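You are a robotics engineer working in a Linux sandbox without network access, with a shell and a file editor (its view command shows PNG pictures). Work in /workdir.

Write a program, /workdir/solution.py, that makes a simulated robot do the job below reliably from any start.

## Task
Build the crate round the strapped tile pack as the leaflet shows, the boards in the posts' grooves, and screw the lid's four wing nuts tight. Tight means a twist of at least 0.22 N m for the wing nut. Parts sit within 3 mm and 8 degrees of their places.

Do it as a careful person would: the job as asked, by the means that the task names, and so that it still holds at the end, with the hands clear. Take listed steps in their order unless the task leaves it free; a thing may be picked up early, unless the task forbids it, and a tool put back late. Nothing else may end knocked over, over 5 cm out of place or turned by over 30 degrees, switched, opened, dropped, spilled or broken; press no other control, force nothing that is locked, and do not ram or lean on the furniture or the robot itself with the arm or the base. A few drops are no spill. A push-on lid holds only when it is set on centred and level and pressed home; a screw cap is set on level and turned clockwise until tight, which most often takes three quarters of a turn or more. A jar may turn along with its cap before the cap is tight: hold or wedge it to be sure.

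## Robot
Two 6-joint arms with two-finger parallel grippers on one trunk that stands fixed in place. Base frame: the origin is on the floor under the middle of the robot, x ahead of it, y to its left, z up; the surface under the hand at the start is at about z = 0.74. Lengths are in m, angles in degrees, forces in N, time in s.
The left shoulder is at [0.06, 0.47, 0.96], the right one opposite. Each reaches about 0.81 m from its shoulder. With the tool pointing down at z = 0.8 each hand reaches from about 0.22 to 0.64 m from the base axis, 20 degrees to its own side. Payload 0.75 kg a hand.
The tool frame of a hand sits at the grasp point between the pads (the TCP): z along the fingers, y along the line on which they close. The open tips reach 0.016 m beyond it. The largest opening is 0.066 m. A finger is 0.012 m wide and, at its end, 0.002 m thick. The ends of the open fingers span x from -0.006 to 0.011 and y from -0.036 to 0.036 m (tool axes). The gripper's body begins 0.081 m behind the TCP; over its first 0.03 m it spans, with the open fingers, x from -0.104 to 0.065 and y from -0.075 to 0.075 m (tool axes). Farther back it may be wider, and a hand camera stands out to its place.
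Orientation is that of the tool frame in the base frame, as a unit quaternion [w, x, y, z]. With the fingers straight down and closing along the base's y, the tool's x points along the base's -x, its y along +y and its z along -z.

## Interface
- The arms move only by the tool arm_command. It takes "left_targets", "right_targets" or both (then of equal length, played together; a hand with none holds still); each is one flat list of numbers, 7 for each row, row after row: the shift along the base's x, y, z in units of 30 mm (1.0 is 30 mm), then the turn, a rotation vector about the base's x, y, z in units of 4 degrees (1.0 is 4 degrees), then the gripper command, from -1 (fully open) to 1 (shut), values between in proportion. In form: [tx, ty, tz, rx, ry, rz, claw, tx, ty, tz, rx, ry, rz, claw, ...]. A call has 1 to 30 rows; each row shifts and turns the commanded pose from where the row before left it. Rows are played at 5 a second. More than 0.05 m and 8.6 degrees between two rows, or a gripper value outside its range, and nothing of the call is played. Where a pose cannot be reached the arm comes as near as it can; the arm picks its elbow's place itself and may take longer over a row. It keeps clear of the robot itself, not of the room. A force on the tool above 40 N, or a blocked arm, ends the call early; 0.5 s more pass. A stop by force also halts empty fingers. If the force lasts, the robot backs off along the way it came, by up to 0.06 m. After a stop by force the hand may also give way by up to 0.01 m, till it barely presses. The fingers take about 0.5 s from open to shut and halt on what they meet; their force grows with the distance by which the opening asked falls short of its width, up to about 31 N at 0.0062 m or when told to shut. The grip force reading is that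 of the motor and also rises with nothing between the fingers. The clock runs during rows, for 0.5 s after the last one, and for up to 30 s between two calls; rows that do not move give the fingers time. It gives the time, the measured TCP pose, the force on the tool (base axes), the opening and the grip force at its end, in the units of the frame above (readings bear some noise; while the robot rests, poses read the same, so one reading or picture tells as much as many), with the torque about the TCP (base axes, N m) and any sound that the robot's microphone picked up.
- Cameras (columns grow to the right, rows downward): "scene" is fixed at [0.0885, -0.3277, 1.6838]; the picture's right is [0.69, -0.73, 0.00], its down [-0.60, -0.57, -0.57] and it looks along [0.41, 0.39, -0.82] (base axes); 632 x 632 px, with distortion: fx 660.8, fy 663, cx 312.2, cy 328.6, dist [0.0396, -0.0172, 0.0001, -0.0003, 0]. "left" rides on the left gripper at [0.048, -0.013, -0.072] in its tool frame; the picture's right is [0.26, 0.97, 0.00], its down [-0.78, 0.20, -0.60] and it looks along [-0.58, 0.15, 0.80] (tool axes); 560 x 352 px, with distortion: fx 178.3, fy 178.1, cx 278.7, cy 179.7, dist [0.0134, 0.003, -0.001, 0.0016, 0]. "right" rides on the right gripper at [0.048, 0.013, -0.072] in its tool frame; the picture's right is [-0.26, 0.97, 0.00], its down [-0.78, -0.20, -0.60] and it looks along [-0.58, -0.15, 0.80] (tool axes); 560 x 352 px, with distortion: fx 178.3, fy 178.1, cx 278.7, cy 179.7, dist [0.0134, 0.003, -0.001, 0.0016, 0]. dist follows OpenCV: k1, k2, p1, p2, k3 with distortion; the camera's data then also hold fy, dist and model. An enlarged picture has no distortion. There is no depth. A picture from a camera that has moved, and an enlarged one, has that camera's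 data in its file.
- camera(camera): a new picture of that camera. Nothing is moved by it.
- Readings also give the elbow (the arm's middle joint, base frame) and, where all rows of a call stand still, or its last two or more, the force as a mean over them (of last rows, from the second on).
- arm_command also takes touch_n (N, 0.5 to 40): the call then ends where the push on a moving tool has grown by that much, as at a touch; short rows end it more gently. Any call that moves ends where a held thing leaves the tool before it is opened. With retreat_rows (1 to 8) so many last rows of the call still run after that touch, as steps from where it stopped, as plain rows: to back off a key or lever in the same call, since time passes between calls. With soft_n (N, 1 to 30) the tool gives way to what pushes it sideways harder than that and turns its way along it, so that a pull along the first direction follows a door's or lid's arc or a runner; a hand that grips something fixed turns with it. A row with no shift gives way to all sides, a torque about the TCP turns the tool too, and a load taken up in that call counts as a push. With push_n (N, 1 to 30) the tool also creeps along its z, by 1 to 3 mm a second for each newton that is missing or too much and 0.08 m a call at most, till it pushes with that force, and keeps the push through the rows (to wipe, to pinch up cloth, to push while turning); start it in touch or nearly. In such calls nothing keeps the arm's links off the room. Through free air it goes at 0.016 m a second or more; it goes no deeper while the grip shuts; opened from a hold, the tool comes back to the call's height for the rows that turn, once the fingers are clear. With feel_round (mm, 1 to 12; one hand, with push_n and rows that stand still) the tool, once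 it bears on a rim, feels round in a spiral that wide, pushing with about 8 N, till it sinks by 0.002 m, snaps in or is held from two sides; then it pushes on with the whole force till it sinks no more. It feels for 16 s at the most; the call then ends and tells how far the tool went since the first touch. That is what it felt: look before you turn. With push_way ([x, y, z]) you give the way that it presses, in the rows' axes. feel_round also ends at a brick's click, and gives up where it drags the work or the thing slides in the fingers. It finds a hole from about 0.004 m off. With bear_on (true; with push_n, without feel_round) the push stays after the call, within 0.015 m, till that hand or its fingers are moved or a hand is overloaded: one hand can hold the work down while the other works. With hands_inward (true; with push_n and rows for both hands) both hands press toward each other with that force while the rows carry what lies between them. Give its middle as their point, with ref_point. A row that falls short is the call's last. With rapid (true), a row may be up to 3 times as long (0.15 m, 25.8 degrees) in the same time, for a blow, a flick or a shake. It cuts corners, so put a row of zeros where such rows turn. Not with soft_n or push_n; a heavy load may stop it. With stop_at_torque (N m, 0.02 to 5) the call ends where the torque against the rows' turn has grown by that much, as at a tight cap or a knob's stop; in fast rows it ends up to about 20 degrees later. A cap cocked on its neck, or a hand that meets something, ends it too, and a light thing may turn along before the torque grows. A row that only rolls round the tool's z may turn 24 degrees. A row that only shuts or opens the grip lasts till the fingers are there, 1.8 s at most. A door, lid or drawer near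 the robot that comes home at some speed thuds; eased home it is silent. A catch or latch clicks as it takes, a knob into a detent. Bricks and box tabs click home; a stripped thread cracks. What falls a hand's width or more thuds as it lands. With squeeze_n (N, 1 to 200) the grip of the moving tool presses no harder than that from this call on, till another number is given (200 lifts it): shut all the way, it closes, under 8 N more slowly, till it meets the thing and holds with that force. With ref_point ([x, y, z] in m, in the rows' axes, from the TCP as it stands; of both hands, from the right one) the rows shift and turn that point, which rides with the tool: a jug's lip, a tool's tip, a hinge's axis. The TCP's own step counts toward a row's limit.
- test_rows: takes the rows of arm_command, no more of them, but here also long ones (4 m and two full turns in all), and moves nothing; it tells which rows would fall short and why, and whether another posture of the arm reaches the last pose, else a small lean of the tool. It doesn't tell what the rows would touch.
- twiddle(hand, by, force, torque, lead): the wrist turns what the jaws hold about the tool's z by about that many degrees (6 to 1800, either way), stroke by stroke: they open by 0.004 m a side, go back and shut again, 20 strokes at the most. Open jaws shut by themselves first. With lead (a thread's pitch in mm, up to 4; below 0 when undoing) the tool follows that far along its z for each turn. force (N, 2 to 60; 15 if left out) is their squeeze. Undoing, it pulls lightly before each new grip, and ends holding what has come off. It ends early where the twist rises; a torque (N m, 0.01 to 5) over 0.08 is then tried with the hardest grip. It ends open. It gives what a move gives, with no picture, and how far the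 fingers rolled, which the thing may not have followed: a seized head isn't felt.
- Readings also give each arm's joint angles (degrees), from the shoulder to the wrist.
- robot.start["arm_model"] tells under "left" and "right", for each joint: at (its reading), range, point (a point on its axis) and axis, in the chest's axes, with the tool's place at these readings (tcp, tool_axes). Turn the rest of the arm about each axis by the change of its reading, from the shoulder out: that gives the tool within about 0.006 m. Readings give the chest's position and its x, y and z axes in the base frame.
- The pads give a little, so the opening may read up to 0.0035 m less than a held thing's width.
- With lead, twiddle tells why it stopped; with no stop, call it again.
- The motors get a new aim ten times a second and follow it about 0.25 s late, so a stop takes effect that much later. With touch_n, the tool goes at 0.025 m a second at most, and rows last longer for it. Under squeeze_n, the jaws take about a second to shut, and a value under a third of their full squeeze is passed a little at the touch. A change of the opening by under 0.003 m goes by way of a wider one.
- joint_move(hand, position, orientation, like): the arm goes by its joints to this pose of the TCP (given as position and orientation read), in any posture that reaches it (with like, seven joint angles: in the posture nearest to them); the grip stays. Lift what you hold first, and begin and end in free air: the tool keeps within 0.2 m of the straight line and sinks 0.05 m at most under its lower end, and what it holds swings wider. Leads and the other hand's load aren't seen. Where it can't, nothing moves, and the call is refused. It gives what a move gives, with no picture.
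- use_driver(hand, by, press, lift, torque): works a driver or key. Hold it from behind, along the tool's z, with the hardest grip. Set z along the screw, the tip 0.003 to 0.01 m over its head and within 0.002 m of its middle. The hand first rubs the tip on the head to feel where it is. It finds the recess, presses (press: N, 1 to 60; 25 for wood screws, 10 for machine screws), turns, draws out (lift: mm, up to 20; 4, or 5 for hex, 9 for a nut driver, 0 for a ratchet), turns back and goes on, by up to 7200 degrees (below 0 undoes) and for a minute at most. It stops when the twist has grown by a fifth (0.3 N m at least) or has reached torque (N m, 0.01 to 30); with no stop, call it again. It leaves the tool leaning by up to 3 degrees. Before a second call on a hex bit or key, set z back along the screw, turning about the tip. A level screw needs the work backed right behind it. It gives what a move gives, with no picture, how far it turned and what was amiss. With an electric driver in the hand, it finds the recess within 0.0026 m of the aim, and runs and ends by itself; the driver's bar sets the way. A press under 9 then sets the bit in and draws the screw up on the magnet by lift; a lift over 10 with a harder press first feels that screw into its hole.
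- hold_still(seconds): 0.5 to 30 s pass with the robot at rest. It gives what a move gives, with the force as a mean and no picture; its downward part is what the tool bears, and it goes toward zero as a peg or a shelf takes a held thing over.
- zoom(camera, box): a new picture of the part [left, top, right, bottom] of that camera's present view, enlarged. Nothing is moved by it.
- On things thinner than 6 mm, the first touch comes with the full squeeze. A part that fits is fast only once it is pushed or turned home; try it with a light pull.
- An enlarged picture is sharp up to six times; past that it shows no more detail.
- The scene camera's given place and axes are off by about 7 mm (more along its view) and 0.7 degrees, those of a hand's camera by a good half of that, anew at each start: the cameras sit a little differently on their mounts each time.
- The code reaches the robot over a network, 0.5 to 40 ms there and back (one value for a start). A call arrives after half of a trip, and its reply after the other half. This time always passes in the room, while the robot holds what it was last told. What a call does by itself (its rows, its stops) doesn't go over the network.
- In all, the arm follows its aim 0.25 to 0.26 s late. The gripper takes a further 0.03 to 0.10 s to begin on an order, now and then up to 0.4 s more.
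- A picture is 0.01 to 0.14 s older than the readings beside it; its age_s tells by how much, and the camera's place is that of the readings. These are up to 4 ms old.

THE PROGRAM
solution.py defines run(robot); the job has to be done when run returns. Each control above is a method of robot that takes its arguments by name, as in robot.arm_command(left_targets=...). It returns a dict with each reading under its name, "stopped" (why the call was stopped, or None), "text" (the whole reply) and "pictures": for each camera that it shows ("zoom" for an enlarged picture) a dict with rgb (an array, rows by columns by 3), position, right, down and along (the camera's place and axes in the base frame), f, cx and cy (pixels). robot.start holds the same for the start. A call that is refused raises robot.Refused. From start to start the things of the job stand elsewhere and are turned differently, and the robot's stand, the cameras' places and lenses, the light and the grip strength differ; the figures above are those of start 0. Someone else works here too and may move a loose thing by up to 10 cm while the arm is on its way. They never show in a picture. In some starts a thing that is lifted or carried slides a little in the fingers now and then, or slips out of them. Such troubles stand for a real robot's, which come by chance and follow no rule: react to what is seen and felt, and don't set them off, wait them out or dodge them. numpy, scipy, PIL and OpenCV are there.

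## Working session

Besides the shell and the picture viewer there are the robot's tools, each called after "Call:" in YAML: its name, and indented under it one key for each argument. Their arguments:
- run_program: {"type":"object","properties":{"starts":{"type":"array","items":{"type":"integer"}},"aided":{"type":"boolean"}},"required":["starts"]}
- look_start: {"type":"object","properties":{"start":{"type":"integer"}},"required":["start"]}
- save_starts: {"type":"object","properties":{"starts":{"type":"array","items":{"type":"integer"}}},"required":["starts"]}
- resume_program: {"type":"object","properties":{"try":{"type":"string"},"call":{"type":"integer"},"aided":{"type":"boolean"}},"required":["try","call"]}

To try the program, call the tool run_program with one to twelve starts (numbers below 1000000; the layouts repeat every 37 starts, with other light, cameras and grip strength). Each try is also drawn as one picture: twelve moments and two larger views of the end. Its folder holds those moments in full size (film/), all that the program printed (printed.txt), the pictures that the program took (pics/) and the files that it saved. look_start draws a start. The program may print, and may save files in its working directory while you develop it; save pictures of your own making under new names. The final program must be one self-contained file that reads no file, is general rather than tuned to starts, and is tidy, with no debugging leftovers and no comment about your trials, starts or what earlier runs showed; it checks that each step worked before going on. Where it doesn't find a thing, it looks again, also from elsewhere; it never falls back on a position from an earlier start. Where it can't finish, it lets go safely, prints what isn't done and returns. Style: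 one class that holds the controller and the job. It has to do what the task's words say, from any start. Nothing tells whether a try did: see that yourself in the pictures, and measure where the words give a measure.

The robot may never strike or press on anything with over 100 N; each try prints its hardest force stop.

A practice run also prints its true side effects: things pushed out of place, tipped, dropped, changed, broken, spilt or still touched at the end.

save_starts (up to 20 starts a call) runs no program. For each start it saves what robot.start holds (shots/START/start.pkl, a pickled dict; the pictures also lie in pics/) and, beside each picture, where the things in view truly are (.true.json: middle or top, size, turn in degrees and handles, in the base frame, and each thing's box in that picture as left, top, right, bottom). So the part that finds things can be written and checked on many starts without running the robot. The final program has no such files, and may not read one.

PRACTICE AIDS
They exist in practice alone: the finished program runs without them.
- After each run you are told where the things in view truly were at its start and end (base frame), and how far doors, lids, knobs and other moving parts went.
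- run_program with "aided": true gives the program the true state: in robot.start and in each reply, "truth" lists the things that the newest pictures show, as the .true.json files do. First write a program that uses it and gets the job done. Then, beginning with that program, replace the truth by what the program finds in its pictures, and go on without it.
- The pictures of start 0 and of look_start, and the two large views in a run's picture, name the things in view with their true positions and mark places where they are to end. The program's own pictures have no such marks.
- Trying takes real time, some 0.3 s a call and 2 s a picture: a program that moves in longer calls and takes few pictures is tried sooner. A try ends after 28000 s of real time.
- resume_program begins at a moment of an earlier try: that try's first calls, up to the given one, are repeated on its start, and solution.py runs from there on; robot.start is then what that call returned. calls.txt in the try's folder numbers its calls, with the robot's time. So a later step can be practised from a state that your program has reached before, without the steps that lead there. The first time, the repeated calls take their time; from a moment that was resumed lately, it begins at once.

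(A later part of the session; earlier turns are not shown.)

```bash
cd /workdir; cat src/c_vision.py src/d_room.py
```

```text
# ---------------------------------------------------------------- fitting shapes to pictures

def make_view(picture, camera, screens=(), doubt=None):
    """An undistorted picture with its gradients, the camera's pose and its doubt, and the things that hide parts of it."""
    lab = cv2.cvtColor(picture["rgb"].astype(np.float32) / 255, cv2.COLOR_RGB2Lab)
    gx, gy = gradients(lab)
    return Record(rgb=picture["rgb"], lab=lab, gx=gx, gy=gy, camera=camera, doubt=doubt, screens=list(screens),
                  focal=picture["f"], middle=np.array([picture["cx"], picture["cy"]]), size=np.array(lab.shape[1::-1]))


def gradients(lab):
    smooth = cv2.GaussianBlur(lab, (0, 0), 0.6)
    return cv2.Sobel(smooth, -1, 1, 0, scale=1 / 8), cv2.Sobel(smooth, -1, 0, 1, scale=1 / 8)


def pixels(view, points):
    """Pixels of points that are given in the camera's axes."""
    return view.middle + view.focal * points[..., :2] / np.maximum(points[..., 2:], 1e-3)


def blocked(points, eye, solids, shrink):
    """Which sight lines from the eye to the points pass through one of the boxes."""
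    ray = points - eye
    ray[np.abs(ray) < 1e-9] = 1e-9
    t0 = (solids[None, :, :3] + shrink - eye) / ray[:, None]
    t1 = (solids[None, :, 3:] - shrink - eye) / ray[:, None]
    near, far = np.minimum(t0, t1).max(2), np.maximum(t0, t1).min(2)
    return ((near < far) & (near < 1) & (near > 0)).any(1)


def outline(shape, eye):
    """Edge points and directions of a shape, with the flanks of its cylinders as seen from the eye."""
    points, tangents = [shape.points], [shape.tangents]
    for x, y, z0, z1, radius in shape.rods:
        way = eye[:2] - [x, y]
        flank = np.arccos(min(radius / np.hypot(*way), 1))
        heights = np.arange(z1 - MM, z0, -2.5 * MM)
        for a in np.arctan2(way[1], way[0]) + np.array([-flank, flank]):
            points.append(np.c_[np.tile([x + radius * np.cos(a), y + radius * np.sin(a)], (len(heights), 1)), heights])
            tangents.append(np.tile(UP, (len(heights), 1)))
    return np.vstack(points), np.vstack(tangents)


def seen_edges(view, shape, T, others=()):
    """The edge points of a shape at T that the view shows: their places, pixels and normals in the picture."""
    M = inverse(view.camera) @ T
    eye = inverse(M)[:3, 3]
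    points, tangents = outline(shape, eye)
    local = apply(M, points)
    uv = pixels(view, local)
    along = pixels(view, local + tangents @ M[:3, :3].T * 1e-4) - uv
    length = np.linalg.norm(along, axis=1) + 1e-12
    keep = (local[:, 2] > 0.01) & (uv > 2).all(1) & (uv < view.size - 3).all(1)
    keep &= length * local[:, 2] > 0.15e-4 * view.focal
    keep[keep] = ~blocked(points[keep], eye, shape.solids, 0.15 * MM)
    for other in itertools.chain(view.screens, others):
        N = inverse(other.T) @ T
        start, end = apply(N, eye), apply(N, shape.centre)
        share = np.clip((other.shape.centre - start) @ (end - start) / ((end - start) @ (end - start)), 0, 1)
        if np.linalg.norm(start + share * (end - start) - other.shape.centre) < other.shape.radius + shape.radius:
            keep[keep] = ~blocked(apply(N, points[keep]), start, other.shape.solids, 0.0)
    normals = np.c_[-along[:, 1], along[:, 0]] / length[:, None]
    return Record(points=points[keep], local=local[keep], uv=uv[keep], normals=normals[keep], R=M[:3, :3])


def edge_peaks(view, seen, reach):
    """Offsets and strengths of the picture's edges along the normals of the seen points."""
    steps = np.arange(-reach - 1, reach + 2)
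    grid = (seen.uv[:, None] + seen.normals[:, None] * steps[None, :, None]).astype(np.float32)
    gx, gy = (cv2.remap(g, grid, None, cv2.INTER_LINEAR) for g in (view.gx, view.gy))
    nx, ny = seen.normals[:, 0, None, None], seen.normals[:, 1, None, None]
    across, along = np.linalg.norm(gx * nx + gy * ny, axis=2), np.linalg.norm(gy * nx - gx * ny, axis=2)
    before, here, after = across[:, :-2], across[:, 1:-1], across[:, 2:]
    peak = (here >= before) & (here > after)
    offsets = steps[1:-1] + np.where(peak, 0.5 * (before - after) / np.minimum(before - 2 * here + after, -1e-6), 0)
    strength = np.maximum(here - 1.5 * along[:, 1:-1], 0) * peak
    return offsets, strength ** 2 / (strength ** 2 + 4)


def edge_matches(view, thing, others, reach):
    """The edges within reach of a thing's outline, and how the outline moves with the thing and with the camera."""
    seen = seen_edges(view, thing.shape, thing.T, others)
    if not len(seen.points):
        return None
    n, local = seen.normals, seen.local
    slope = np.c_[n, -(n * local[:, :2]).sum(1) / local[:, 2]] * view.focal / local[:, 2:]
    own, scale = slope @ seen.R, view.focal / np.median(local[:, 2])
    width = int(np.clip(np.ceil(reach * scale), 2, 40))
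    offset, strength = edge_peaks(view, seen, width)
    levers, facing = seen.points - thing.shape.centre, own[:, :2] ** 2 / (own ** 2).sum(1, keepdims=True)
    return Record(by_thing=np.c_[own, np.cross(levers, own)], offset=offset, strength=strength,
                  sides=np.c_[facing * (levers[:, :2] > 0), facing * (levers[:, :2] < 0)],
                  by_camera=-np.c_[slope, np.cross(local, slope)], width=width, blur=max(0.8, 0.25 * MM * scale))


def fit_things(views, things, reaches=(4, 2, 1, 0.6), others=()):
    """Moves things, and the cameras that are in doubt, until the things' edges lie on those of the views.

    A thing's spread is how far it may lie from where it was: three shifts and three turns about its middle, in its own
    axes. Each fit has the pose, the count of its edge points in view, the share of them that were found (score), that
    share on its weakest side, and the information matrix.
    """
    fits = [Record(shape=thing.shape, T=thing.T) for thing in things]
    views = [Record(**vars(view)) for view in views]
    doubt = next((view.doubt for view in views if view.doubt is not None), np.ones(6))
    stiffness = 1 / np.concatenate([thing.spread for thing in things] + [doubt]) ** 2
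    moved = np.zeros(len(stiffness))
    for reach in reaches:
        matches = []
        for view, (k, fit) in itertools.product(views, enumerate(fits)):
            match = edge_matches(view, fit, [*others, *fits[:k], *fits[k + 1:]], reach * MM)
            if match:
                match.thing, match.J = k, np.zeros((len(match.offset), len(moved)))
                match.J[:, 6 * k:6 * k + 6] = match.by_thing
                match.J[:, -6:] = match.by_camera * (view.doubt is not None)
                matches.append(match)
        x = np.zeros(len(moved))
        for narrowing in np.geomspace(0.6, 0.15, 6):
            information, pull = np.diag(stiffness), -stiffness * moved
            for m in matches:
                sigma = max(0.5, m.width * narrowing)
                weight = m.strength * np.exp(-(m.offset - (m.J @ x)[:, None]) ** 2 / (2 * sigma ** 2))
                total = weight.sum(1)
                trust = total / (total + 0.3) / (4 * sigma ** 2)
                information += m.J.T @ (m.J * trust[:, None])
                pull += m.J.T @ (trust * (weight * m.offset).sum(1) / (total + 1e-9))
            x = np.linalg.solve(information, pull)
        moved += x
        for fit, step in zip(fits, x.reshape(-1, 6)):
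            fit.T = fit.T @ pose(fit.shape.centre) @ small_pose(step) @ pose(-fit.shape.centre)
        for view in views:
            view.camera = view.camera @ small_pose(x[-6:] * (view.doubt is not None))
    for k, fit in enumerate(fits):
        own = [m for m in matches if m.thing == k]
        found = np.concatenate([[], *((m.strength * np.exp(-(m.offset - (m.J @ x)[:, None]) ** 2 / (2 * m.blur ** 2))).max(1) for m in own)])
        sides = np.vstack([np.zeros((0, 4)), *(m.sides for m in own)])
        fit.count, fit.score, fit.weakest = len(found), found.sum() / max(len(found), 1), (found @ sides / (sides.sum(0) + 1)).min()
        fit.information, fit.views = information[6 * k:6 * k + 6, 6 * k:6 * k + 6], views
    return fits


def fit_shape(views, shape, T, spread, reaches=(4, 2, 1, 0.6), others=()):
    return fit_things(views, [Record(shape=shape, T=T, spread=spread)], reaches, others)[0]


def spread_of(shift, height, tilt, yaw):
    """A spread from mm and degrees."""
    return np.array([shift * MM, shift * MM, height * MM, tilt * DEG, tilt * DEG, yaw * DEG])


def edge_layers(gx, gy, blur):
    """For eight directions, how much more edge there is near each pixel than round about."""
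    layers, xx, xy, yy = [], (gx * gx).sum(2), (gx * gy).sum(2), (gy * gy).sum(2)
    for k in range(8):
        c, s = np.float32(np.cos(k * np.pi / 8)), np.float32(np.sin(k * np.pi / 8))
        across = np.clip(c * c * xx + 2 * c * s * xy + s * s * yy, 0, xx + yy)
        g = np.maximum(np.sqrt(across) - 1.5 * np.sqrt(xx + yy - across), 0)
        edge = cv2.GaussianBlur(cv2.dilate(g * g / (g * g + 9), np.ones((3, 3))), (0, 0), blur)
        layers.append(edge - 0.7 * cv2.blur(edge, (31, 31)))
    return np.array(layers)


def layer_of(normals):
    return np.round(np.arctan2(normals[:, 1], normals[:, 0]) / (np.pi / 8)).astype(int) % 8


def slid_poses(view, shape, T, radius, others=(), count=3):
    """The poses, turned about the camera by up to radius pixels, at which the shape lies best on the picture."""
    seen = seen_edges(view, shape, T, others)
    if not len(seen.points):
        return []
    layers = np.pad(edge_layers(view.gx, view.gy, 2.0), ((0, 0), (radius, radius), (radius, radius)))
    votes = np.zeros((2 * radius + 1,) * 2, np.float32)
    for (u, v), k in zip(np.round(seen.uv).astype(int), layer_of(seen.normals)):
        votes += layers[k, v:v + 2 * radius + 1, u:u + 2 * radius + 1]
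    rows, columns = np.nonzero(votes == cv2.dilate(votes, np.ones((9, 9))))
    start, poses = seen.uv.mean(0) - view.middle, []
    for i in np.argsort(-votes[rows, columns])[:count]:
        end = start + [columns[i] - radius, rows[i] - radius]
        turn = np.cross(unit(np.r_[start, view.focal]), unit(np.r_[end, view.focal]))
        poses.append(view.camera @ pose(R=rotation(turn)) @ inverse(view.camera) @ T)
    return poses


# ---------------------------------------------------------------- searching pictures for parts

def make_kind(shape, number, period, cell, least, colour=None, spots=(), foot=0.0):
    """A kind of part: how many there are, the turn after which it looks the same, and how it is recognised.

    cell is the grain of the search in mm, least the lowest score that counts, spots are places of the given colour.
    """
    return Record(shape=shape, number=number, period=period * DEG, cell=cell * MM, least=least, colour=colour,
                  spots=np.array(spots, float).reshape(-1, 3) * MM, foot=foot * MM)


KINDS = {
    "base": make_kind(base_shape(), 1, 180, 2.5, 0.45, "wood", [(0, 50, 28), (0, -50, 28)]),
    "leaflet": make_kind(leaflet_shape(), 1, 60, 5, 0.35),
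    "lid": make_kind(lid_shape(), 1, 180, 2.5, 0.45, "wood", [(60, 0, 8), (-60, 0, 8)]),
    "pack": make_kind(pack_shape(), 1, 180, 1.5, 0.4, "green", [(12, 0, 100), (-12, 0, 100)]),
    "post": make_kind(post_shape(), 4, 360, 1, 0.45, "wood", [(-9, -9, 104), (10, -10, 104), (-10, 10, 104)]),
    "long board": make_kind(board_shape(132), 4, 180, 1.3, 0.33, "wood", [(x, 0, 52) for x in (-58, -20, 20, 58)], 8),
    "short board": make_kind(board_shape(92), 4, 180, 1.3, 0.33, "wood", [(x, 0, 52) for x in (-38, 0, 38)], 8),
    "nut": make_kind(nut_shape(), 4, 180, 0.9, 0.3, "grey", [(0, 0, 8.5), (0, 6, 8.5), (0, -6, 8.5)]),
}
BASE, RACK, PLATE, NOTCHES = KINDS["base"].shape, rack_shape(), plate_shape(), notches_shape()
CRATE = make_shape(prism(rectangle(-100, 100, -80, 80), 0, 170), [solid(-100, 100, -80, 80, 0, 170)], 10)


def colour_mask(lab, colour):
    richness = np.hypot(lab[..., 1], lab[..., 2]) / (lab[..., 0] + 16)
    if colour == "wood":
        return (richness > 0.24) & (lab[..., 2] > lab[..., 1])
    return lab[..., 1] < -1 if colour == "green" else richness < 0.27


def top_edges(shape, cell):
    """The level edges that show from above, thinned out, as points and normals for each of the main heights."""
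    p, boxes = shape.points[:, None], shape.solids
    under = ((p[..., :2] > boxes[:, :2] - 0.5 * MM) & (p[..., :2] < boxes[:, 3:5] + 0.5 * MM)).all(2)
    keep = (np.abs(shape.tangents[:, 2]) < 0.01) & ~(under & (boxes[:, 5] > p[..., 2] + 2 * MM)).any(1)
    points, normals = shape.points[keep], shape.tangents[keep] @ turn_z(np.pi / 2)
    levels = np.round(points[:, 2] / (2 * cell))
    heights, counts = np.unique(levels, return_counts=True)
    stride = int(np.ceil(len(points) / 90))
    return [(points[levels == z][::stride], normals[levels == z][::stride]) for z in heights[counts > 0.1 * len(points)]]


def from_above(view, image, height, low, cell, size):
    """What the picture shows of a level plane, on a grid whose columns and rows run along x and y."""
    M = inverse(view.camera)
    K = np.array([[view.focal, 0, view.middle[0]], [0, view.focal, view.middle[1]], [0, 0, 1]])
    H = K @ np.c_[M[:3, :2] * cell, apply(M, [*low, height])]
    return cv2.warpPerspective(image, H, size, flags=cv2.INTER_LINEAR | cv2.WARP_INVERSE_MAP)


def likely_poses(view, kind, area, taken=(), count=8):
    """The places and turns on the table, within an area (low and high corner), where the view looks most like the kind."""
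    shape, cell, z = kind.shape, kind.cell, TABLE + kind.foot
    rays = np.c_[(box_corners((0, 0), view.size) - view.middle) / view.focal, np.ones(4)] @ view.camera[:3, :3].T
    spots = view.camera[:2, 3] + rays[:, :2] * (view.camera[2, 3] - z) / np.maximum(-rays[:, 2:], 0.05)
    low, high = np.maximum(area[0], spots.min(0) - 0.05), np.minimum(area[1], spots.max(0) + 0.05)
    if (high - low).min() < 4 * cell:
        return []
    border = int(np.hypot(*np.maximum(shape.high, -shape.low)[:2]) / cell) + 2
    columns, rows = ((high - low) / cell).astype(int).tolist()
    grid = (low - border * cell, cell, (columns + 2 * border, rows + 2 * border))
    shrink = cell * view.focal / np.linalg.norm(view.camera[:3, 3] - [*(low + high) / 2, z])
    lab = cv2.GaussianBlur(view.lab, (0, 0), max(0.3, 0.4 * shrink))

    def shifted(image, points):
        return [image[..., v:v + rows:2, u:u + columns:2] for u, v in np.round(points[:, :2] / cell).astype(int) + border]

    templates = []
    for points, normals in top_edges(shape, cell):
        inside = cv2.erode(from_above(view, np.ones(lab.shape[:2], np.uint8), z + points[0, 2], *grid), np.ones((7, 7)))
        gx, gy = (g * inside[..., None] for g in gradients(from_above(view, lab, z + points[0, 2], *grid)))
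        templates.append((points, normals, edge_layers(gx, gy, 1.0)))
    free = np.ones(grid[2][::-1], np.uint8)
    if kind.colour:
        painted = colour_mask(from_above(view, lab, z + kind.spots[0, 2], *grid), kind.colour)
        free = cv2.dilate(painted.astype(np.uint8), np.ones((3, 3)))
    for thing in taken:
        footprint = (apply(thing.T, thing.shape.corners)[:, :2] - grid[0]) / cell
        cv2.fillConvexPoly(free, cv2.convexHull(footprint.astype(np.int32)), 0)
    yaws = np.linspace(-0.5, 0.5, int(kind.period * border / 2.5), endpoint=False) * kind.period
    best, best_yaw = np.zeros((2, (rows + 1) // 2, (columns + 1) // 2), np.float32)
    for yaw in yaws:
        R, votes = turn_z(yaw).T, np.zeros_like(best)
        for points, normals, layers in templates:
            for piece, k in zip(shifted(layers, points @ R), layer_of(normals @ R)):
                votes += piece[k]
        for piece in shifted(free, kind.spots @ R):
            votes *= piece
        best_yaw[votes > best] = yaw
        best = np.maximum(best, votes)
    floor = max(0.4 * best.max(), 0.1 * sum(len(points) for points, _, _ in templates))
    v, u = np.nonzero((best == cv2.dilate(best, np.ones((7, 7)))) & (best > floor))
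    return [raised(on_table(*(low + 2 * cell * np.array([u[i], v[i]])), best_yaw[v[i], u[i]]), kind.foot)
            for i in np.argsort(-best[v, u])[:count]]


def overlapping(a, b):
    """Whether the middle or an end of one thing lies over the footprint of the other."""
    for one, other in ((a, b), (b, a)):
        probes = one.shape.centre + np.outer([-0.3, 0, 0.3], [one.shape.high[0] - one.shape.low[0], 0, 0])
        p = apply(inverse(other.T) @ one.T, probes)[:, :2]
        if ((p > other.shape.low[:2] - 4 * MM) & (p < other.shape.high[:2] + 4 * MM)).all(1).any():
            return True
    return False


def find_parts(view, kind, number, area, known=(), slack=1.0):
    """Up to that many places, apart from the known things, where a part of the kind may stand; the likeliest first.

    slack widens the heights and tilts allowed, for cameras whose poses are less sure.
    """
    spread, grain = spread_of(8, 1.5 * slack, 0.4 * slack, 8), kind.cell / MM
    fits = [fit_shape([view], kind.shape, T, spread, (3 * grain * slack, 3 * grain, 2 * grain, grain, 0.6), known)
            for T in likely_poses(view, kind, area, known, number + 3)]
    chosen, size = [], len(kind.shape.points)
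    for fit in sorted(fits, key=lambda fit: -fit.score * fit.count / (fit.count + 0.1 * size)):
        if fit.score > 0.7 * kind.least and fit.count > 0.15 * size and not any(overlapping(fit, other) for other in [*known, *chosen]):
            chosen.append(fit)
    return chosen[:number]


def closest_fit(view, kind, T, others, reaches):
    """The fit of a part that stands at about T or, if it is a post, is turned from there by quarter turns."""
    fit = fit_shape([view], kind.shape, T, spread_of(4, 1, 0.5, 4), reaches, others)
    if kind is KINDS["post"]:
        turns = [fit.T @ pose(R=turn_z(k * np.pi / 2)) for k in range(4)]
        T = max(turns, key=lambda T: fit_shape([view], NOTCHES, T, spread_of(0.2, 0.2, 0.1, 0.3), (0.6,), others).score)
        fit = fit_shape([view], kind.shape, T, spread_of(2, 1, 0.5, 2), reaches[-2:], others)
    return fit


# ---------------------------------------------------------------- room to move, holds and seats

MAP_CORNER, MAP_SIZE = np.array([0.0, -0.9]), (1100, 1800)
TIGHT, ROOMY, WIDE = (2, 1.5), (4, 2), (16, 18)
HAND_BALLS = np.array([(0, -30, -20), (0, 30, -20), (0, -50, -85), (0, 50, -85), (40, 0, -85), (-85, 0, -118),
                       (-10, 0, -130), (-10, 0, -190)]) * MM
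PAD = np.array([2, 0, 8]) * MM
RELEASE = 7 * MM
STROKE = np.array([-75, 145]) * DEG
TWIST = 0.35
CAMERA_DOUBT = spread_of(2, 2, 0.4, 0.4)


def height_map(things, margins):
    """The height of what stands on each square millimetre of the table, grown sideways and upward by the margins."""
    heights, pieces = np.full(MAP_SIZE, TABLE, np.float32), []
    for thing in things:
        pieces += [(apply(thing.T, box_corners(box[:3], box[3:])), margins[0]) for box in thing.shape.solids]
        pieces += [(apply(thing.T, [(x, y, z1)] * 2), margins[0] + r / MM) for x, y, _, z1, r in thing.shape.rods]
    for corners, margin in sorted(pieces, key=lambda piece: piece[0][:, 2].max()):
        hull = cv2.convexHull(np.round((corners[:, :2] - MAP_CORNER) / MM).astype(np.int32)[:, ::-1].copy())
        cv2.fillConvexPoly(heights, hull, float(corners[:, 2].max()))
        cv2.polylines(heights, [hull], True, float(corners[:, 2].max()), int(2 * margin))
    return heights + margins[1] * MM


def room_map(things, front):
    """How far each square millimetre of the table is from the things and from the line x = front."""
    free = height_map(things, (1, 0)) < TABLE + MM
    free[:int((front - MAP_CORNER[0]) / MM)] = False
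    return cv2.distanceTransform(free.astype(np.uint8), cv2.DIST_L2, 5) * MM


def looked_up(chart, points):
    cells = np.clip(np.round((points[..., :2] - MAP_CORNER) / MM).astype(int), 0, np.array(MAP_SIZE) - 1)
    return chart[cells[..., 0], cells[..., 1]]


def rise_to_clear(heights, points):
    """How far the points have to rise to be above the map; less than zero where they are."""
    return float((looked_up(heights, points) - points[:, 2]).max())


def spread_on_table(places, points):
    """Where points lie that ride on things at the given places (x, y, yaw)."""
    x, y, yaw = np.moveaxis(places, -1, 0)[..., None]
    c, s = np.cos(yaw), np.sin(yaw)
    return np.stack([x + c * points[:, 0] - s * points[:, 1], y + s * points[:, 0] + c * points[:, 1]], axis=-1)


def footprint(shape, spacing=0.016):
    """Points all over the patch of table that a shape covers."""
    return np.array(list(itertools.product(*(np.linspace(low, high, int((high - low) / spacing) + 2)
                                             for low, high in zip(shape.low[:2], shape.high[:2])))))


def cheapest_paths(tolls, start):
    """Costs from the start to all cells of a grid with a toll for each cell, and the cell before each on the way."""
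    cells, links = np.arange(tolls.size).reshape(tolls.shape), []
    for step in list(itertools.product((-1, 0, 1), repeat=tolls.ndim))[:3 ** tolls.ndim // 2]:
        a, b = (cells[tuple(slice(max(way * d, 0), n + min(way * d, 0)) for d, n in zip(step, tolls.shape))].ravel() for way in (1, -1))
        costs = (tolls.flat[a] + tolls.flat[b]) / 2 * np.linalg.norm(step)
        links.append(np.array([costs, a, b])[:, costs < np.inf])
    costs, a, b = np.hstack(links)
    graph = coo_matrix((costs, (a.astype(int), b.astype(int))), (tolls.size,) * 2)
    return csgraph.dijkstra(graph, directed=False, indices=start, return_predecessors=True)


def without(things, *left_out):
    return [thing for thing in things if not any(thing is other for other in left_out)]


def arm_points(stand, q, gap, load=None):
    """Points on the gripper, on the underside of the forearm, and on a load that is given in the tool's axes."""
    T, elbow, wrist, axes = arm_chain(stand, q)
    forearm = np.linspace(wrist, elbow, 12)[:, None] + np.outer([-0.03, 0, 0.03], axes[1]) - 0.04 * UP
    points = gripper_shape(round(gap / MM)).points
    return np.vstack([apply(T, points if load is None else np.vstack([points, load])), forearm.reshape(-1, 3)])


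def arm_balls(stand, q):
    """Middles of balls, 4 cm in radius, that cover an arm from the elbow on."""
    T, elbow, wrist, _ = arm_chain(stand, q)
    return np.vstack([apply(T, HAND_BALLS), np.linspace(wrist, elbow, 6)])


def room_between(balls, others):
    return np.linalg.norm(balls[:, None] - others, axis=2).min() - 0.08


def make_holds(places, headings, width, opening, steepest=60):
    """Ways to hold a part: the tool's pose in the part's axes, leaning about the line on which the fingers close."""
    return [Record(G=pointing(np.array(place) * MM, heading * DEG, tilt * DEG) @ pose(-PAD), width=width * MM,
                   opening=opening * MM, tilt=tilt, square=None, cost=abs(tilt) / 30 + (tilt / 45) ** 2 + abs(place[0]) / 25 + 0.3 * (tilt < 0))
            for place in places for heading in headings for tilt in range(-steepest, steepest + 1, 10)]


def aslant(hold, angle):
    """A hold that leans sideways by some degrees, for a part that is too far for the square one."""
    G = raised(hold.G @ pose(PAD, rotation([angle * DEG, 0, 0])) @ pose(-PAD), min(abs(angle) * 0.3, 4) * MM)
    return Record(G=G, width=hold.width, opening=hold.opening + abs(angle) * 0.35 * MM, tilt=hold.tilt, square=hold,
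                  cost=hold.cost + abs(angle) / 4)


HOLDS = {
    "pack": make_holds([(0, 0, 82)], (0, 180), 23.5, 42),
    "post": make_holds([(0, 0, 87)], (0, 90, 180, 270), 30, 46),
    "long board": make_holds([(x, 0, 41) for x in (-40, -20, 0, 20, 40)], (0, 180), 8, 24),
    "short board": make_holds([(x, 0, 41) for x in (-24, -12, 0, 12, 24)], (0, 180), 8, 24),
    "lid": make_holds([(0, 0, 22)], (0, 180), 21.6, 40),
    "nut": (make_holds([(0, -1, 13)], [90], 38, 52) + make_holds([(0, 1, 13)], [270], 38, 52)
            + make_holds([(-15.5, 0, 16.5), (15.5, 0, 16.5)], (0, 180), 4.2, 26)),
}
CORNERS = [(-75, -55), (75, -55), (75, 55), (-75, 55)]
ROD_HOLDS = [Record(G=pointing(np.array([*corner, 130]) * MM, heading * DEG, tilt * DEG) @ pose(-PAD), width=7.4 * MM,
                    opening=28 * MM, square=None, cost=tilt / 60, corner=(corner[0] * MM, corner[1] * MM))
             for corner in CORNERS for heading in range(0, 360, 20) for tilt in range(0, 61, 15)]


FEET = {name: np.array(points) * MM for name, points in {
    "pack": [(-49, 0, 0), (49, 0, 0)], "post": [(0, 0, 0)], "long board": [(-64, 0, 0), (64, 0, 0)],
    "short board": [(-44, 0, 0), (44, 0, 0)], "lid": [(-75, -55, 0), (75, -55, 0), (75, 55, 0), (-75, 55, 0)], "nut": [(0, 0, 0)]}.items()}


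def easiest_first(ways):
    return sorted((way for way in ways if way.cost < np.inf), key=lambda way: way.cost)


def gripping(arm, hold):
    return arm.gap > 1.2 * MM and abs(arm.gap - hold.width + MM) < 3.5 * MM


def centred(grip, hold):
    """A part's pose in the tool's axes, once the closing fingers have squared it up between them."""
    normal = grip[:3, :3] @ hold.G[:3, 1]
    squared = pose(PAD) @ pose(R=rotation(np.cross(normal, [0, 1, 0]))) @ pose(-PAD) @ grip
    return pose([0, -apply(squared, hold.G[:3, 3])[1], 0]) @ squared


def make_seat(kind, place, yaws, mouth, hover=18, fall=0, bite=2.5):
    """A part's place in the crate: its poses, the height at which it begins to be guided, and how far it may slide alone."""
    return Record(kind=kind, poses=[pose(np.array(place) * MM, turn_z(yaw * DEG)) for yaw in yaws],
                  mouth=mouth * MM, hover=hover * MM, fall=fall * MM, bite=bite * MM)


STEPS = [
    ("the tile pack", [make_seat("pack", (0, 0, 28), (0, 180), 44)]),
    ("the posts", [make_seat("post", (*corner, 28), [90 * k], 151) for k, corner in enumerate(CORNERS)]),
    *((name, [make_seat("short board", (x, 0, z), (90, 270), 132, 30, 55) for x in (-75, 75)]
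       + [make_seat("long board", (0, y, z), (0, 180), 132, 30, 55) for y in (-55, 55)])
      for name, z in (("the lower boards", 28), ("the upper boards", 80))),
    ("the lid", [make_seat("lid", (0, 0, 132), (0, 180), 151)]),
    ("the wing nuts", [make_seat("nut", (*corner, 140), range(0, 360, 15), 151, bite=1.6) for corner in CORNERS]),
]
```

```bash
cd /workdir; cat src/e_control.py src/f_look.py
```

```text
# ---------------------------------------------------------------- the controller and the job

class CrateBuilder:
    """Controls the two arms and builds the crate. Poses are true ones in the base frame, unless named as read.

    A step that goes wrong raises RuntimeError; the job then looks again and takes the step anew.
    """

    def __init__(self, robot):
        self.robot = robot
        self.arms = []
        for hand in HANDS:
            read = reading_pose(robot.start, hand)
            mount = inverse(read) @ picture_pose(robot.start["pictures"][hand])
            self.arms.append(Record(hand=hand, side=np.sign(SHOULDER[hand][1]), stand=pose(SHOULDER[hand]),
                                    offsets=np.zeros(6), stated_mount=mount, mount=mount, aim=read, aim_known=False,
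                                    trim=np.zeros(6), claw=-1.0, held=None, grip=None, hold=None))
        self.arms[0].other, self.arms[1].other = self.arms[::-1]
        self.lenses = robot.start["pictures"]
        self.sightings = []
        self.base = Record(kind="base", shape=BASE, T=None)
        self.front = None
        self.lost_at = None
        self.seated = []
        self.loose = []
        self.fixtures = [Record(shape=PLATE, T=pose())]
        self.note(robot.start)

    # ------------------------------------------------------------ readings and plain motion

    def note(self, reply):
        """Takes in the readings of a reply."""
        for arm in self.arms:
            arm.read = reading_joints(reply, arm.hand)
            arm.gap = reply[arm.hand + "_finger_gap"]
            arm.twist = -self.tool(arm)[:3, 2] @ reply[arm.hand + "_ft_torque"]
        return reply

    @staticmethod
    def joints(arm):
        return arm.read + arm.offsets

    def tool(self, arm):
        return tool_at(arm.stand, self.joints(arm))

    def send(self, moves, turn_limit=8.4 * DEG, **options):
        """Plays lists of aims, in read poses, for one or both arms, and returns why the robot stopped, if it did."""
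        arms = [arm for arm, _ in moves]
        last, steps = [arm.aim for arm in arms], []
        for k in range(max(len(aims) for _, aims in moves)):
            goals = [aims[min(k, len(aims) - 1)] for _, aims in moves]
            distance, angle = np.max([apart(a, b) for a, b in zip(last, goals)], axis=0)
            parts = int(max(distance / 0.049, angle / turn_limit)) + 1
            steps += [[between(a, b, (i + 1) / parts) for a, b in zip(last, goals)] for i in range(parts)]
            last = goals
        for first in range(0, len(steps), 30):
            targets = {arm.hand + "_targets": [] for arm in arms}
            for step in steps[first:first + 30]:
                for arm, T in zip(arms, step):
                    turn = rotation_vector(T[:3, :3] @ arm.aim[:3, :3].T)
                    targets[arm.hand + "_targets"] += np.r_[(T - arm.aim)[:3, 3] / 0.03, turn / (4 * DEG), arm.claw].tolist()
                    arm.aim = T
            stopped = self.note(self.robot.arm_command(**targets, **options))["stopped"]
            if stopped:
                self.trace("stopped", stopped)
                for arm in arms:
                    arm.aim, arm.aim_known = self.aim_for(arm, self.joints(arm), 0), False
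                return stopped
        return None

    @staticmethod
    def aim_for(arm, q, ways):
        """The aim that brings the joints to q when each comes there the given way."""
        sag, play = sag_and_play(q)
        return tool_at(pose(SHOULDER[arm.hand]), q - arm.offsets + arm.trim + sag + ways * play)

    def renew_aim(self, arm):
        """Sets the robot's aim outright, in free air, so that it is known again."""
        aim = self.aim_for(arm, self.joints(arm), 0)
        turn = rotation_vector(aim[:3, :3])
        half = np.linalg.norm(turn) / 2
        self.note(self.robot.joint_move(hand=arm.hand, position=aim[:3, 3].tolist(),
                                        orientation=np.r_[np.cos(half), unit(turn) * np.sin(half)].tolist(),
                                        like=np.insert(arm.read * JOINT_SIGNS[arm.hand] / DEG, 2, 0).tolist()))
        arm.aim, arm.aim_known = aim, True

    def follow(self, *paths, learn=0.5, **options):
        """Moves arms along paths of joint angles, with the aim led ahead against friction."""
        moves = []
        for arm, path in paths:
            path = np.vstack([self.joints(arm), path])
            steps = np.diff(path, axis=0)
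            ways = np.sign(steps) * (np.abs(steps).sum(0) > 0.05 * DEG)
            for k in range(1, len(ways)):
                ways[k] = np.where(ways[k] == 0, ways[k - 1], ways[k])
            moves.append((arm, [self.aim_for(arm, q, way) for q, way in zip(path, np.vstack([ways[:1], ways]))]))
        stopped = self.send(moves, **options)
        for arm, path in paths:
            if not stopped and arm.aim_known:
                arm.trim += learn * np.clip(path[-1] - self.joints(arm), -2 * DEG, 2 * DEG)
        return stopped

    def straight_path(self, arm, goal, step=0.025, start=None):
        start = self.tool(arm) if start is None else start
        distance, angle = apart(start, goal)
        count = int(np.ceil(max(distance / step, angle / (6.5 * DEG), 1e-3)))
        return [joints_for(arm.stand, between(start, goal, (k + 1) / count)) for k in range(count)]

    @staticmethod
    def joint_path(arm, start, goal, step):
        poses = [tool_at(arm.stand, q) for q in np.linspace(start, goal, 9)]
        distance, angle = np.max([apart(a, b) for a, b in zip(poses, poses[1:])], axis=0) * 8
        return list(np.linspace(start, goal, int(np.ceil(max(distance, angle * 0.32) / step)) + 1)[1:])

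    def slide(self, arm, goal, step=0.004, learn=0.0):
        """Moves the tool straight to a near goal; returns how far above it the tool has stayed."""
        self.follow((arm, self.straight_path(arm, goal, step)), learn=learn)
        return (self.tool(arm) - goal)[2, 3]

    def come_over(self, arm, goal, points=((0, 0, 0),), tolerance=0.6 * MM, tries=10):
        """Comes down on the goal in free air, again and again, until the tool's points are on their plumb lines.

        Each time every joint first backs off through its play, so that it answers to a small correction.
        """
        distance, angle = apart(self.tool(arm), goal)
        if distance > 0.015 or angle > 2 * DEG:
            self.slide(arm, raised(goal, 0.009), 0.012, 0.8)
        for attempt in range(tries):
            stop = raised(goal, 0.003 * (attempt == 0 and distance > 0.008))
            q = joints_for(arm.stand, stop)
            way = q - joints_for(arm.stand, raised(stop, 0.005))
            ways = np.where(np.abs(way) > 0.02 * DEG, np.sign(way), 1)
            way = ways * np.maximum(np.abs(way), 0.12 * DEG)
            cycle = ((1, -1), (1.6, -1.1), (1.6, -1.1), (1.6, 0.8), (0.8, 1), (0, 1))
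            if self.send([(arm, [self.aim_for(arm, q - back * way, lead * ways) for back, lead in cycle])]):
                raise RuntimeError("the %s arm met something" % arm.hand)
            arm.trim += np.clip(q - self.joints(arm), -2 * DEG, 2 * DEG) * max(0.35, 1 / (1 + attempt))
            errors, allowed = apply(goal, points) - apply(self.tool(arm), points), tolerance * (1 + attempt / tries)
            self.trace("over", errors, pose_change(inverse(goal) @ self.tool(arm))[3:])
            if np.hypot(*errors.T[:2]).max() < allowed and np.abs(errors[:, 2]).max() < 1.5 * MM + allowed:
                return

    def set_gap(self, arm, gap, **options):
        arm.claw = claw_for(gap)
        self.send([(arm, [arm.aim])], **options)

    def roll(self, arm, angle, step=8 * DEG, **options):
        """Turns the tool about its own axis; returns why the robot stopped, if it did."""
        angles = np.linspace(0, angle, int(abs(angle) / step) + 2)[1:]
        return self.send([(arm, [arm.aim @ pose(R=turn_z(a)) for a in angles])], 23 * DEG, **options)

    # ------------------------------------------------------------ moving among the things on the table

    def things(self, *left_out):
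        """All that is known to stand on the table, but for the given things and those in a hand."""
        built = [Record(shape=part.shape, T=self.base.T @ part.seat) for part in self.seated]
        base = [] if self.base.T is None else [self.base]
        return without(base + built + self.fixtures + self.loose, *left_out, *(arm.held for arm in self.arms))

    @staticmethod
    def reach(arm, T):
        q = joints_for(arm.stand, T)
        return q if within_reach(q) else None

    @staticmethod
    def load_points(arm):
        return None if arm.held is None else apply(arm.grip, arm.held.shape.points)

    def lifted(self, arm, q, height):
        """Joint angles that have the tool that much higher: straight up while that is in reach, then by the shoulder."""
        T = tool_at(arm.stand, q)
        for straight in np.linspace(height, 0, 7):
            higher = self.reach(arm, raised(T, straight)) if straight else q.copy()
            if higher is not None:
                higher[1] -= (height - straight) / max(np.hypot(*(T - arm.stand)[:2, 3]), 0.2)
                return higher

    def rise(self, arm):
        """Goes straight up until the hand and its load are well above all that stands near."""
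        points = arm_points(arm.stand, self.joints(arm), arm.gap, self.load_points(arm))
        height = rise_to_clear(height_map(self.things(), WIDE), points)
        if height > 0:
            self.follow((arm, [self.lifted(arm, self.joints(arm), h) for h in np.linspace(0, height + 0.004, int(height / 0.012) + 3)[1:]]),
                        learn=0)

    def route(self, arm, end, heights):
        """Joint angles by way of which the arm gets past the other arm and over the things, and down to the end; or None."""
        start, load = self.joints(arm), self.load_points(arm)
        others = arm_balls(arm.other.stand, self.joints(arm.other))
        ends = [(q, arm_points(arm.stand, q, arm.gap, load)) for q in (start, end)]
        near = apart(tool_at(arm.stand, start), tool_at(arm.stand, end))[0] < 0.06
        for level in [0] * int(near) + list(np.arange(0.86, 1.1, 0.03)):
            rises = [max(0, level - points[:, 2].min(), rise_to_clear(heights, points)) for _, points in ends]
            high = [self.lifted(arm, q, rise) for (q, _), rise in zip(ends, rises)]
            across = self.joint_path(arm, *high, 0.014)
            if (all(rise_to_clear(heights, arm_points(arm.stand, q, arm.gap, load)) < 4 * MM for q in across)
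                    and all(room_between(arm_balls(arm.stand, q), others) > 0.01 for q in [*across, end])):
                return [start, *high, *(self.lifted(arm, end, h) for h in np.arange(rises[1] - 0.04, 0.01, -0.04)), end]
        return None

    def travel(self, arm, goal, other_yields=True):
        """Takes the tool to a goal in free air."""
        self.rise(arm)
        if not arm.aim_known:
            self.renew_aim(arm)
        end, heights = joints_for(arm.stand, goal), height_map(self.things(), WIDE)
        corners = self.route(arm, end, heights)
        if corners is None and other_yields:
            self.park(arm.other)
            corners = self.route(arm, end, heights)
        if corners is None:
            raise RuntimeError("no free way for the %s arm" % arm.hand)
        step = 0.04 if arm.held is None else 0.028
        legs = [self.joint_path(arm, a, b, step) for a, b in zip(corners, corners[1:])]
        path = [q for leg in legs if leg for q in leg + leg[-1:]]
        if path and self.follow((arm, path)):
            raise RuntimeError("the %s arm was stopped on its way" % arm.hand)

    @staticmethod
    def parking_pose(arm):
        return pointing([0.3, 0.5 * arm.side, 1.08], 7 * DEG * arm.side, 0)

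    def parked(self, arm):
        return apart(self.tool(arm), self.parking_pose(arm))[0] < 0.05

    def park(self, arm):
        if not self.parked(arm):
            self.travel(arm, self.parking_pose(arm))

    # ------------------------------------------------------------ cameras and calibration

    def camera(self, arm):
        return self.tool(arm) @ arm.mount

    def screens(self):
        """The grippers, which hide parts of every picture."""
        return [Record(shape=gripper_shape(round(arm.gap / MM)), T=self.tool(arm)) for arm in self.arms]

    def snap(self, arm, points, margin=0.01, most=4.0, doubt=None):
        """A picture that covers the points, enlarged up to so many times, from an arm's camera or else the scene camera."""
        name = arm.hand if arm else "scene"
        lens = self.lenses[name]
        camera = self.camera(arm) if arm else picture_pose(lens)
        size, local = np.array(lens["rgb"].shape[1::-1]), apply(inverse(camera), points)
        depth = np.maximum(local[:, 2:], 0.02)
        low = np.clip(((local[:, :2] - margin) / depth).min(0) * lens["f"] + [lens["cx"], lens["cy"]], 0, size)
        high = np.clip(((local[:, :2] + margin) / depth).max(0) * lens["f"] + [lens["cx"], lens["cy"]], 0, size)
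        half = size * np.clip(((high - low) / size).max(), 1 / most, 1) / 2
        middle = np.clip((low + high) / 2, half, size - half)
        box = [int(v) for v in np.round(np.r_[middle - half, middle + half])]
        return make_view(self.robot.zoom(camera=name, box=box)["pictures"]["zoom"], camera, self.screens(), doubt)

    @staticmethod
    def viewpoint(arm, eye, target, roll=0.0, off_axis=12 * DEG):
        """Tool pose that has the camera at the eye and the target in the part of its picture above the fingers."""
        way = unit(np.asarray(target, float) - eye)
        outward = np.asarray(eye)[:2] - arm.stand[:2, 3]
        level = turn_z(np.arctan2(outward[1], outward[0]) + np.pi / 2)[:, 0]
        side = unit(level - way * (level @ way))
        R = np.array([np.cross(side, way), side, way]).T @ turn_z(roll) @ turn_y(off_axis)
        return pose(eye - R @ arm.mount[:3, 3], R)

    def look_down(self, arm, place, radius, height=0.38, swing=0.0):
        """A picture of a round patch of the table, from as nearly above it as the arm reaches, or from one side."""
        target = np.r_[place[:2], TABLE + 0.03]
        outward = unit((target - arm.stand[:3, 3]) * [1, 1, 0])
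        for back in np.arange(0, 0.6, 0.02):
            eye = target + UP * height - back * outward + swing * np.cross(UP, outward)
            goal = self.viewpoint(arm, eye, target, off_axis=9 * DEG)
            q = self.reach(arm, goal)
            if q is not None and q[2] > 42 * DEG and abs(goal[1, 3]) < 0.56:
                self.travel(arm, goal)
                return self.snap(arm, target + radius * np.array([turn_z(k * np.pi / 4)[0] for k in range(8)]), 0)
        return None

    def scan_for_base(self):
        """Finds the base roughly, with the scene camera or else with those of the hands."""
        area, kind = np.array([[0.2, -0.35], [0.8, 0.35]]), KINDS["base"]
        views = (self.look_down(arm, (x, y), 0.24, 0.42) for x in (0.48, 0.36, 0.6) for y in (0.04, -0.08, 0.16) for arm in self.arms)
        for view in filter(None, itertools.chain([self.snap(None, box_corners((0.17, -0.3, TABLE), (0.75, 0.3, 0.8)))], views)):
            for fit in find_parts(view, kind, 1, area, slack=5):
                if fit.score > kind.least:
                    self.base.T = levelled(fit.T)
                    return
        raise RuntimeError("the crate's base is not to be seen")

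    def sight_base(self, arm, margin):
        """Finds the base in a picture of the hand's camera and keeps the sighting for the calibration."""
        view = self.snap(arm, apply(self.base.T, BASE.corners), margin, 6)
        radius = int(view.focal * 1.5 * margin / np.linalg.norm((view.camera - self.base.T)[:3, 3])) + 5
        fits = [fit_shape([view], BASE, T, spread_of(20, 20, 6, 6), (9, 5, 2.5, 1.2, 0.6))
                for T in slid_poses(view, BASE, self.base.T, radius)]
        best = max(fits, key=lambda fit: fit.score, default=None)
        self.trace("sight", view, best)
        if best is None or best.score < 0.48 or best.count < 300:
            return False
        doubt = np.linalg.inv(best.information) * 4 + np.diag(spread_of(0.2, 0.2, 0.04, 0.04)) ** 2
        self.sightings.append(Record(arm=arm, read=arm.read, M=inverse(view.camera) @ best.T,
                                     weight=np.linalg.cholesky(np.linalg.inv(doubt)).T))
        return True

    def calibrate(self):
        """Fits each arm's joint offsets, camera mount and stand, and the base's place, to the sightings of the base.

        Returns how far each sighting is from agreeing, in its own standard deviations.
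        """
        middle = pose(BASE.centre)
        own_spread = np.r_[np.full(6, 2.5 * DEG), spread_of(3, 6, 0.35, 0.35), spread_of(3, 2, 0.35, 0.01)]
        spread = np.r_[own_spread, own_spread, 0.05, 0.05, 0.2]

        def settings(x, arm):
            own = x[:18] if arm is self.arms[0] else x[18:36]
            return own[:6], arm.stated_mount @ small_pose(own[6:12]), pose(SHOULDER[arm.hand]) @ small_pose(own[12:])

        def base_at(x):
            return self.base.T @ pose([*x[36:38], 0], turn_z(x[38]))

        def misfit(x):
            errors, T = [], base_at(x) @ middle
            for sighting in self.sightings:
                offsets, mount, stand = settings(x, sighting.arm)
                seen = tool_at(stand, sighting.read + offsets) @ mount @ sighting.M @ middle
                errors.append(sighting.weight @ pose_change(inverse(seen) @ T))
            return np.array(errors)

        x = np.zeros(len(spread))
        for round_ in range(6):
            errors = misfit(x)
            trust = 1 / np.sqrt(1 + (errors ** 2).sum(1, keepdims=True) / 30) if round_ > 1 else 1
            J = np.array([((misfit(x + step) - errors) * trust).ravel() for step in np.eye(len(x)) * 1e-6]).T / 1e-6
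            x -= np.linalg.solve(J.T @ J + np.diag(spread ** -2), J.T @ (errors * trust).ravel() + x / spread ** 2)
        errors = np.linalg.norm(misfit(x), axis=1)
        for arm in self.arms:
            arm.offsets, arm.mount, arm.stand = settings(x, arm)
        self.base.T = base_at(x)
        return errors

    def learn_arms(self):
        """Looks at the base from many postures of each arm, to learn where its camera and fingers truly are."""
        postures = [(0, 0.36, 1.17, 0), (-22, 0.3, 1.22, 35), (-20, 0.45, 1.1, 75), (0, 0.24, 1.08, 30), (22, 0.32, 1.2, -20),
                    (18, 0.44, 1.09, -70), (0, 0.41, 1.21, -45), (0, 0.46, 1.08, 5), (-28, 0.38, 1.08, -15), (26, 0.38, 1.07, 40)]
        self.sightings = []
        for arm in self.arms:
            found = 0
            for swing, radius, height, roll in postures:
                way = self.base.T[:2, 3] - arm.stand[:2, 3]
                eye = np.r_[arm.stand[:2, 3] + radius * turn_z(arm.side * swing * DEG)[:2, :2] @ unit(way), height]
                goal = self.viewpoint(arm, eye, self.base.T[:3, 3] + 0.05 * UP, arm.side * roll * DEG, 18 * DEG)
                if self.reach(arm, goal) is not None:
                    self.travel(arm, goal)
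                    if self.sight_base(arm, 0.05 if found < 2 else 0.02):
                        found += 1
                        errors = self.calibrate()
            self.park(arm)
            self.trace("calibrated", arm, found, errors)
            if found < 5 or np.sort(errors)[-2] > 8:
                raise RuntimeError("the %s arm's sightings of the base do not agree" % arm.hand)

    # ------------------------------------------------------------ finding the parts

    def missing(self, name):
        return KINDS[name].number - sum(part.kind == name for part in self.loose + self.seated)

    def all_found(self):
        return not any(map(self.missing, HOLDS))

    def take_stock(self, arm, place, radius=0.15, height=0.38, swing=0.0):
        """Looks at a patch of the table, and adds the missing parts that an enlarged picture bears out."""
        view = None if self.all_found() else self.look_down(arm, place, radius, height, swing)
        for name in filter(self.missing, HOLDS if view else ()):
            kind = KINDS[name]
            guesses = find_parts(view, kind, self.missing(name) + 1, WORK_AREA, self.things())
            for guess in itertools.takewhile(lambda _: self.missing(name), guesses):
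                close, others = self.snap(arm, apply(guess.T, kind.shape.corners), 0.01, 6), self.things() + without(guesses, guess)
                fit = closest_fit(close, kind, guess.T, others, (2, 1, 0.5))
                self.trace("stock", name, guess, close, fit, others)
                if fit.score > kind.least and fit.weakest > 0.18 and fit.count > 0.2 * len(kind.shape.points):
                    self.loose.append(Record(kind=name, shape=fit.shape, T=levelled(fit.T, kind.foot), score=fit.score))
                    if kind.foot:
                        self.fixtures.append(Record(shape=RACK, T=levelled(fit.T)))

    def survey(self):
        """Looks the table over, again from other sides while parts are missing."""
        if len(self.fixtures) == 1:
            view = self.snap(None, box_corners((0.55, -0.35, TABLE), (1.0, 0.45, 1.0)))
            leaflets = find_parts(view, KINDS["leaflet"], 1, np.array([[0.45, -0.4], [1.0, 0.45]]), slack=3)
            self.fixtures += [Record(shape=fit.shape, T=levelled(fit.T)) for fit in leaflets]
        places = ((0.54, 0.26), (0.35, 0.24), (0.3, 0.04), (0.5, 0.04), (0.7, 0.2), (0.7, 0.44), (0.5, 0.48), (0.3, 0.44), (0.42, 0.64))
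        for (height, swing, shift), arm in itertools.product(((0.38, 0, 0), (0.33, 0.08, 0.07), (0.33, -0.08, -0.07)), self.arms):
            for x, y in places:
                self.take_stock(arm, (x, (y + shift) * arm.side), 0.15, height, swing)
            self.park(arm)
        if not self.all_found():
            raise RuntimeError("not all parts are to be seen: " + ", ".join(filter(self.missing, HOLDS)))

    def find_front(self):
        """Finds the table's front edge: the first long straight edge between the parts and the robot."""
        view = self.look_down(self.arms[0], (0.3, 0.0), 0.17)
        self.front = min(apply(thing.T, thing.shape.corners)[:, 0].min() for thing in [self.base, *self.loose])
        strip = from_above(view, view.lab, TABLE, np.array([0.15, -0.1]), 2 * MM, (int((self.front - 0.15) / (2 * MM)), 100))
        edges = np.flatnonzero(np.median(np.linalg.norm(gradients(strip)[0], axis=2), axis=0) > 1.5)
        if len(edges):
            self.front = 0.15 + 2 * MM * edges[-1]
        self.trace("front", self.front)

    def search(self):
        """Looks for a lost part round the place where it was last seen, then all over the table."""
        if self.lost_at is not None:
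            for swing in (0, 0.08, -0.08):
                self.take_stock(self.arms[int(self.lost_at[1] < 0)], self.lost_at, 0.18, 0.38, swing)
        if not self.all_found():
            self.survey()

    def trace(self, *what):
        pass
```

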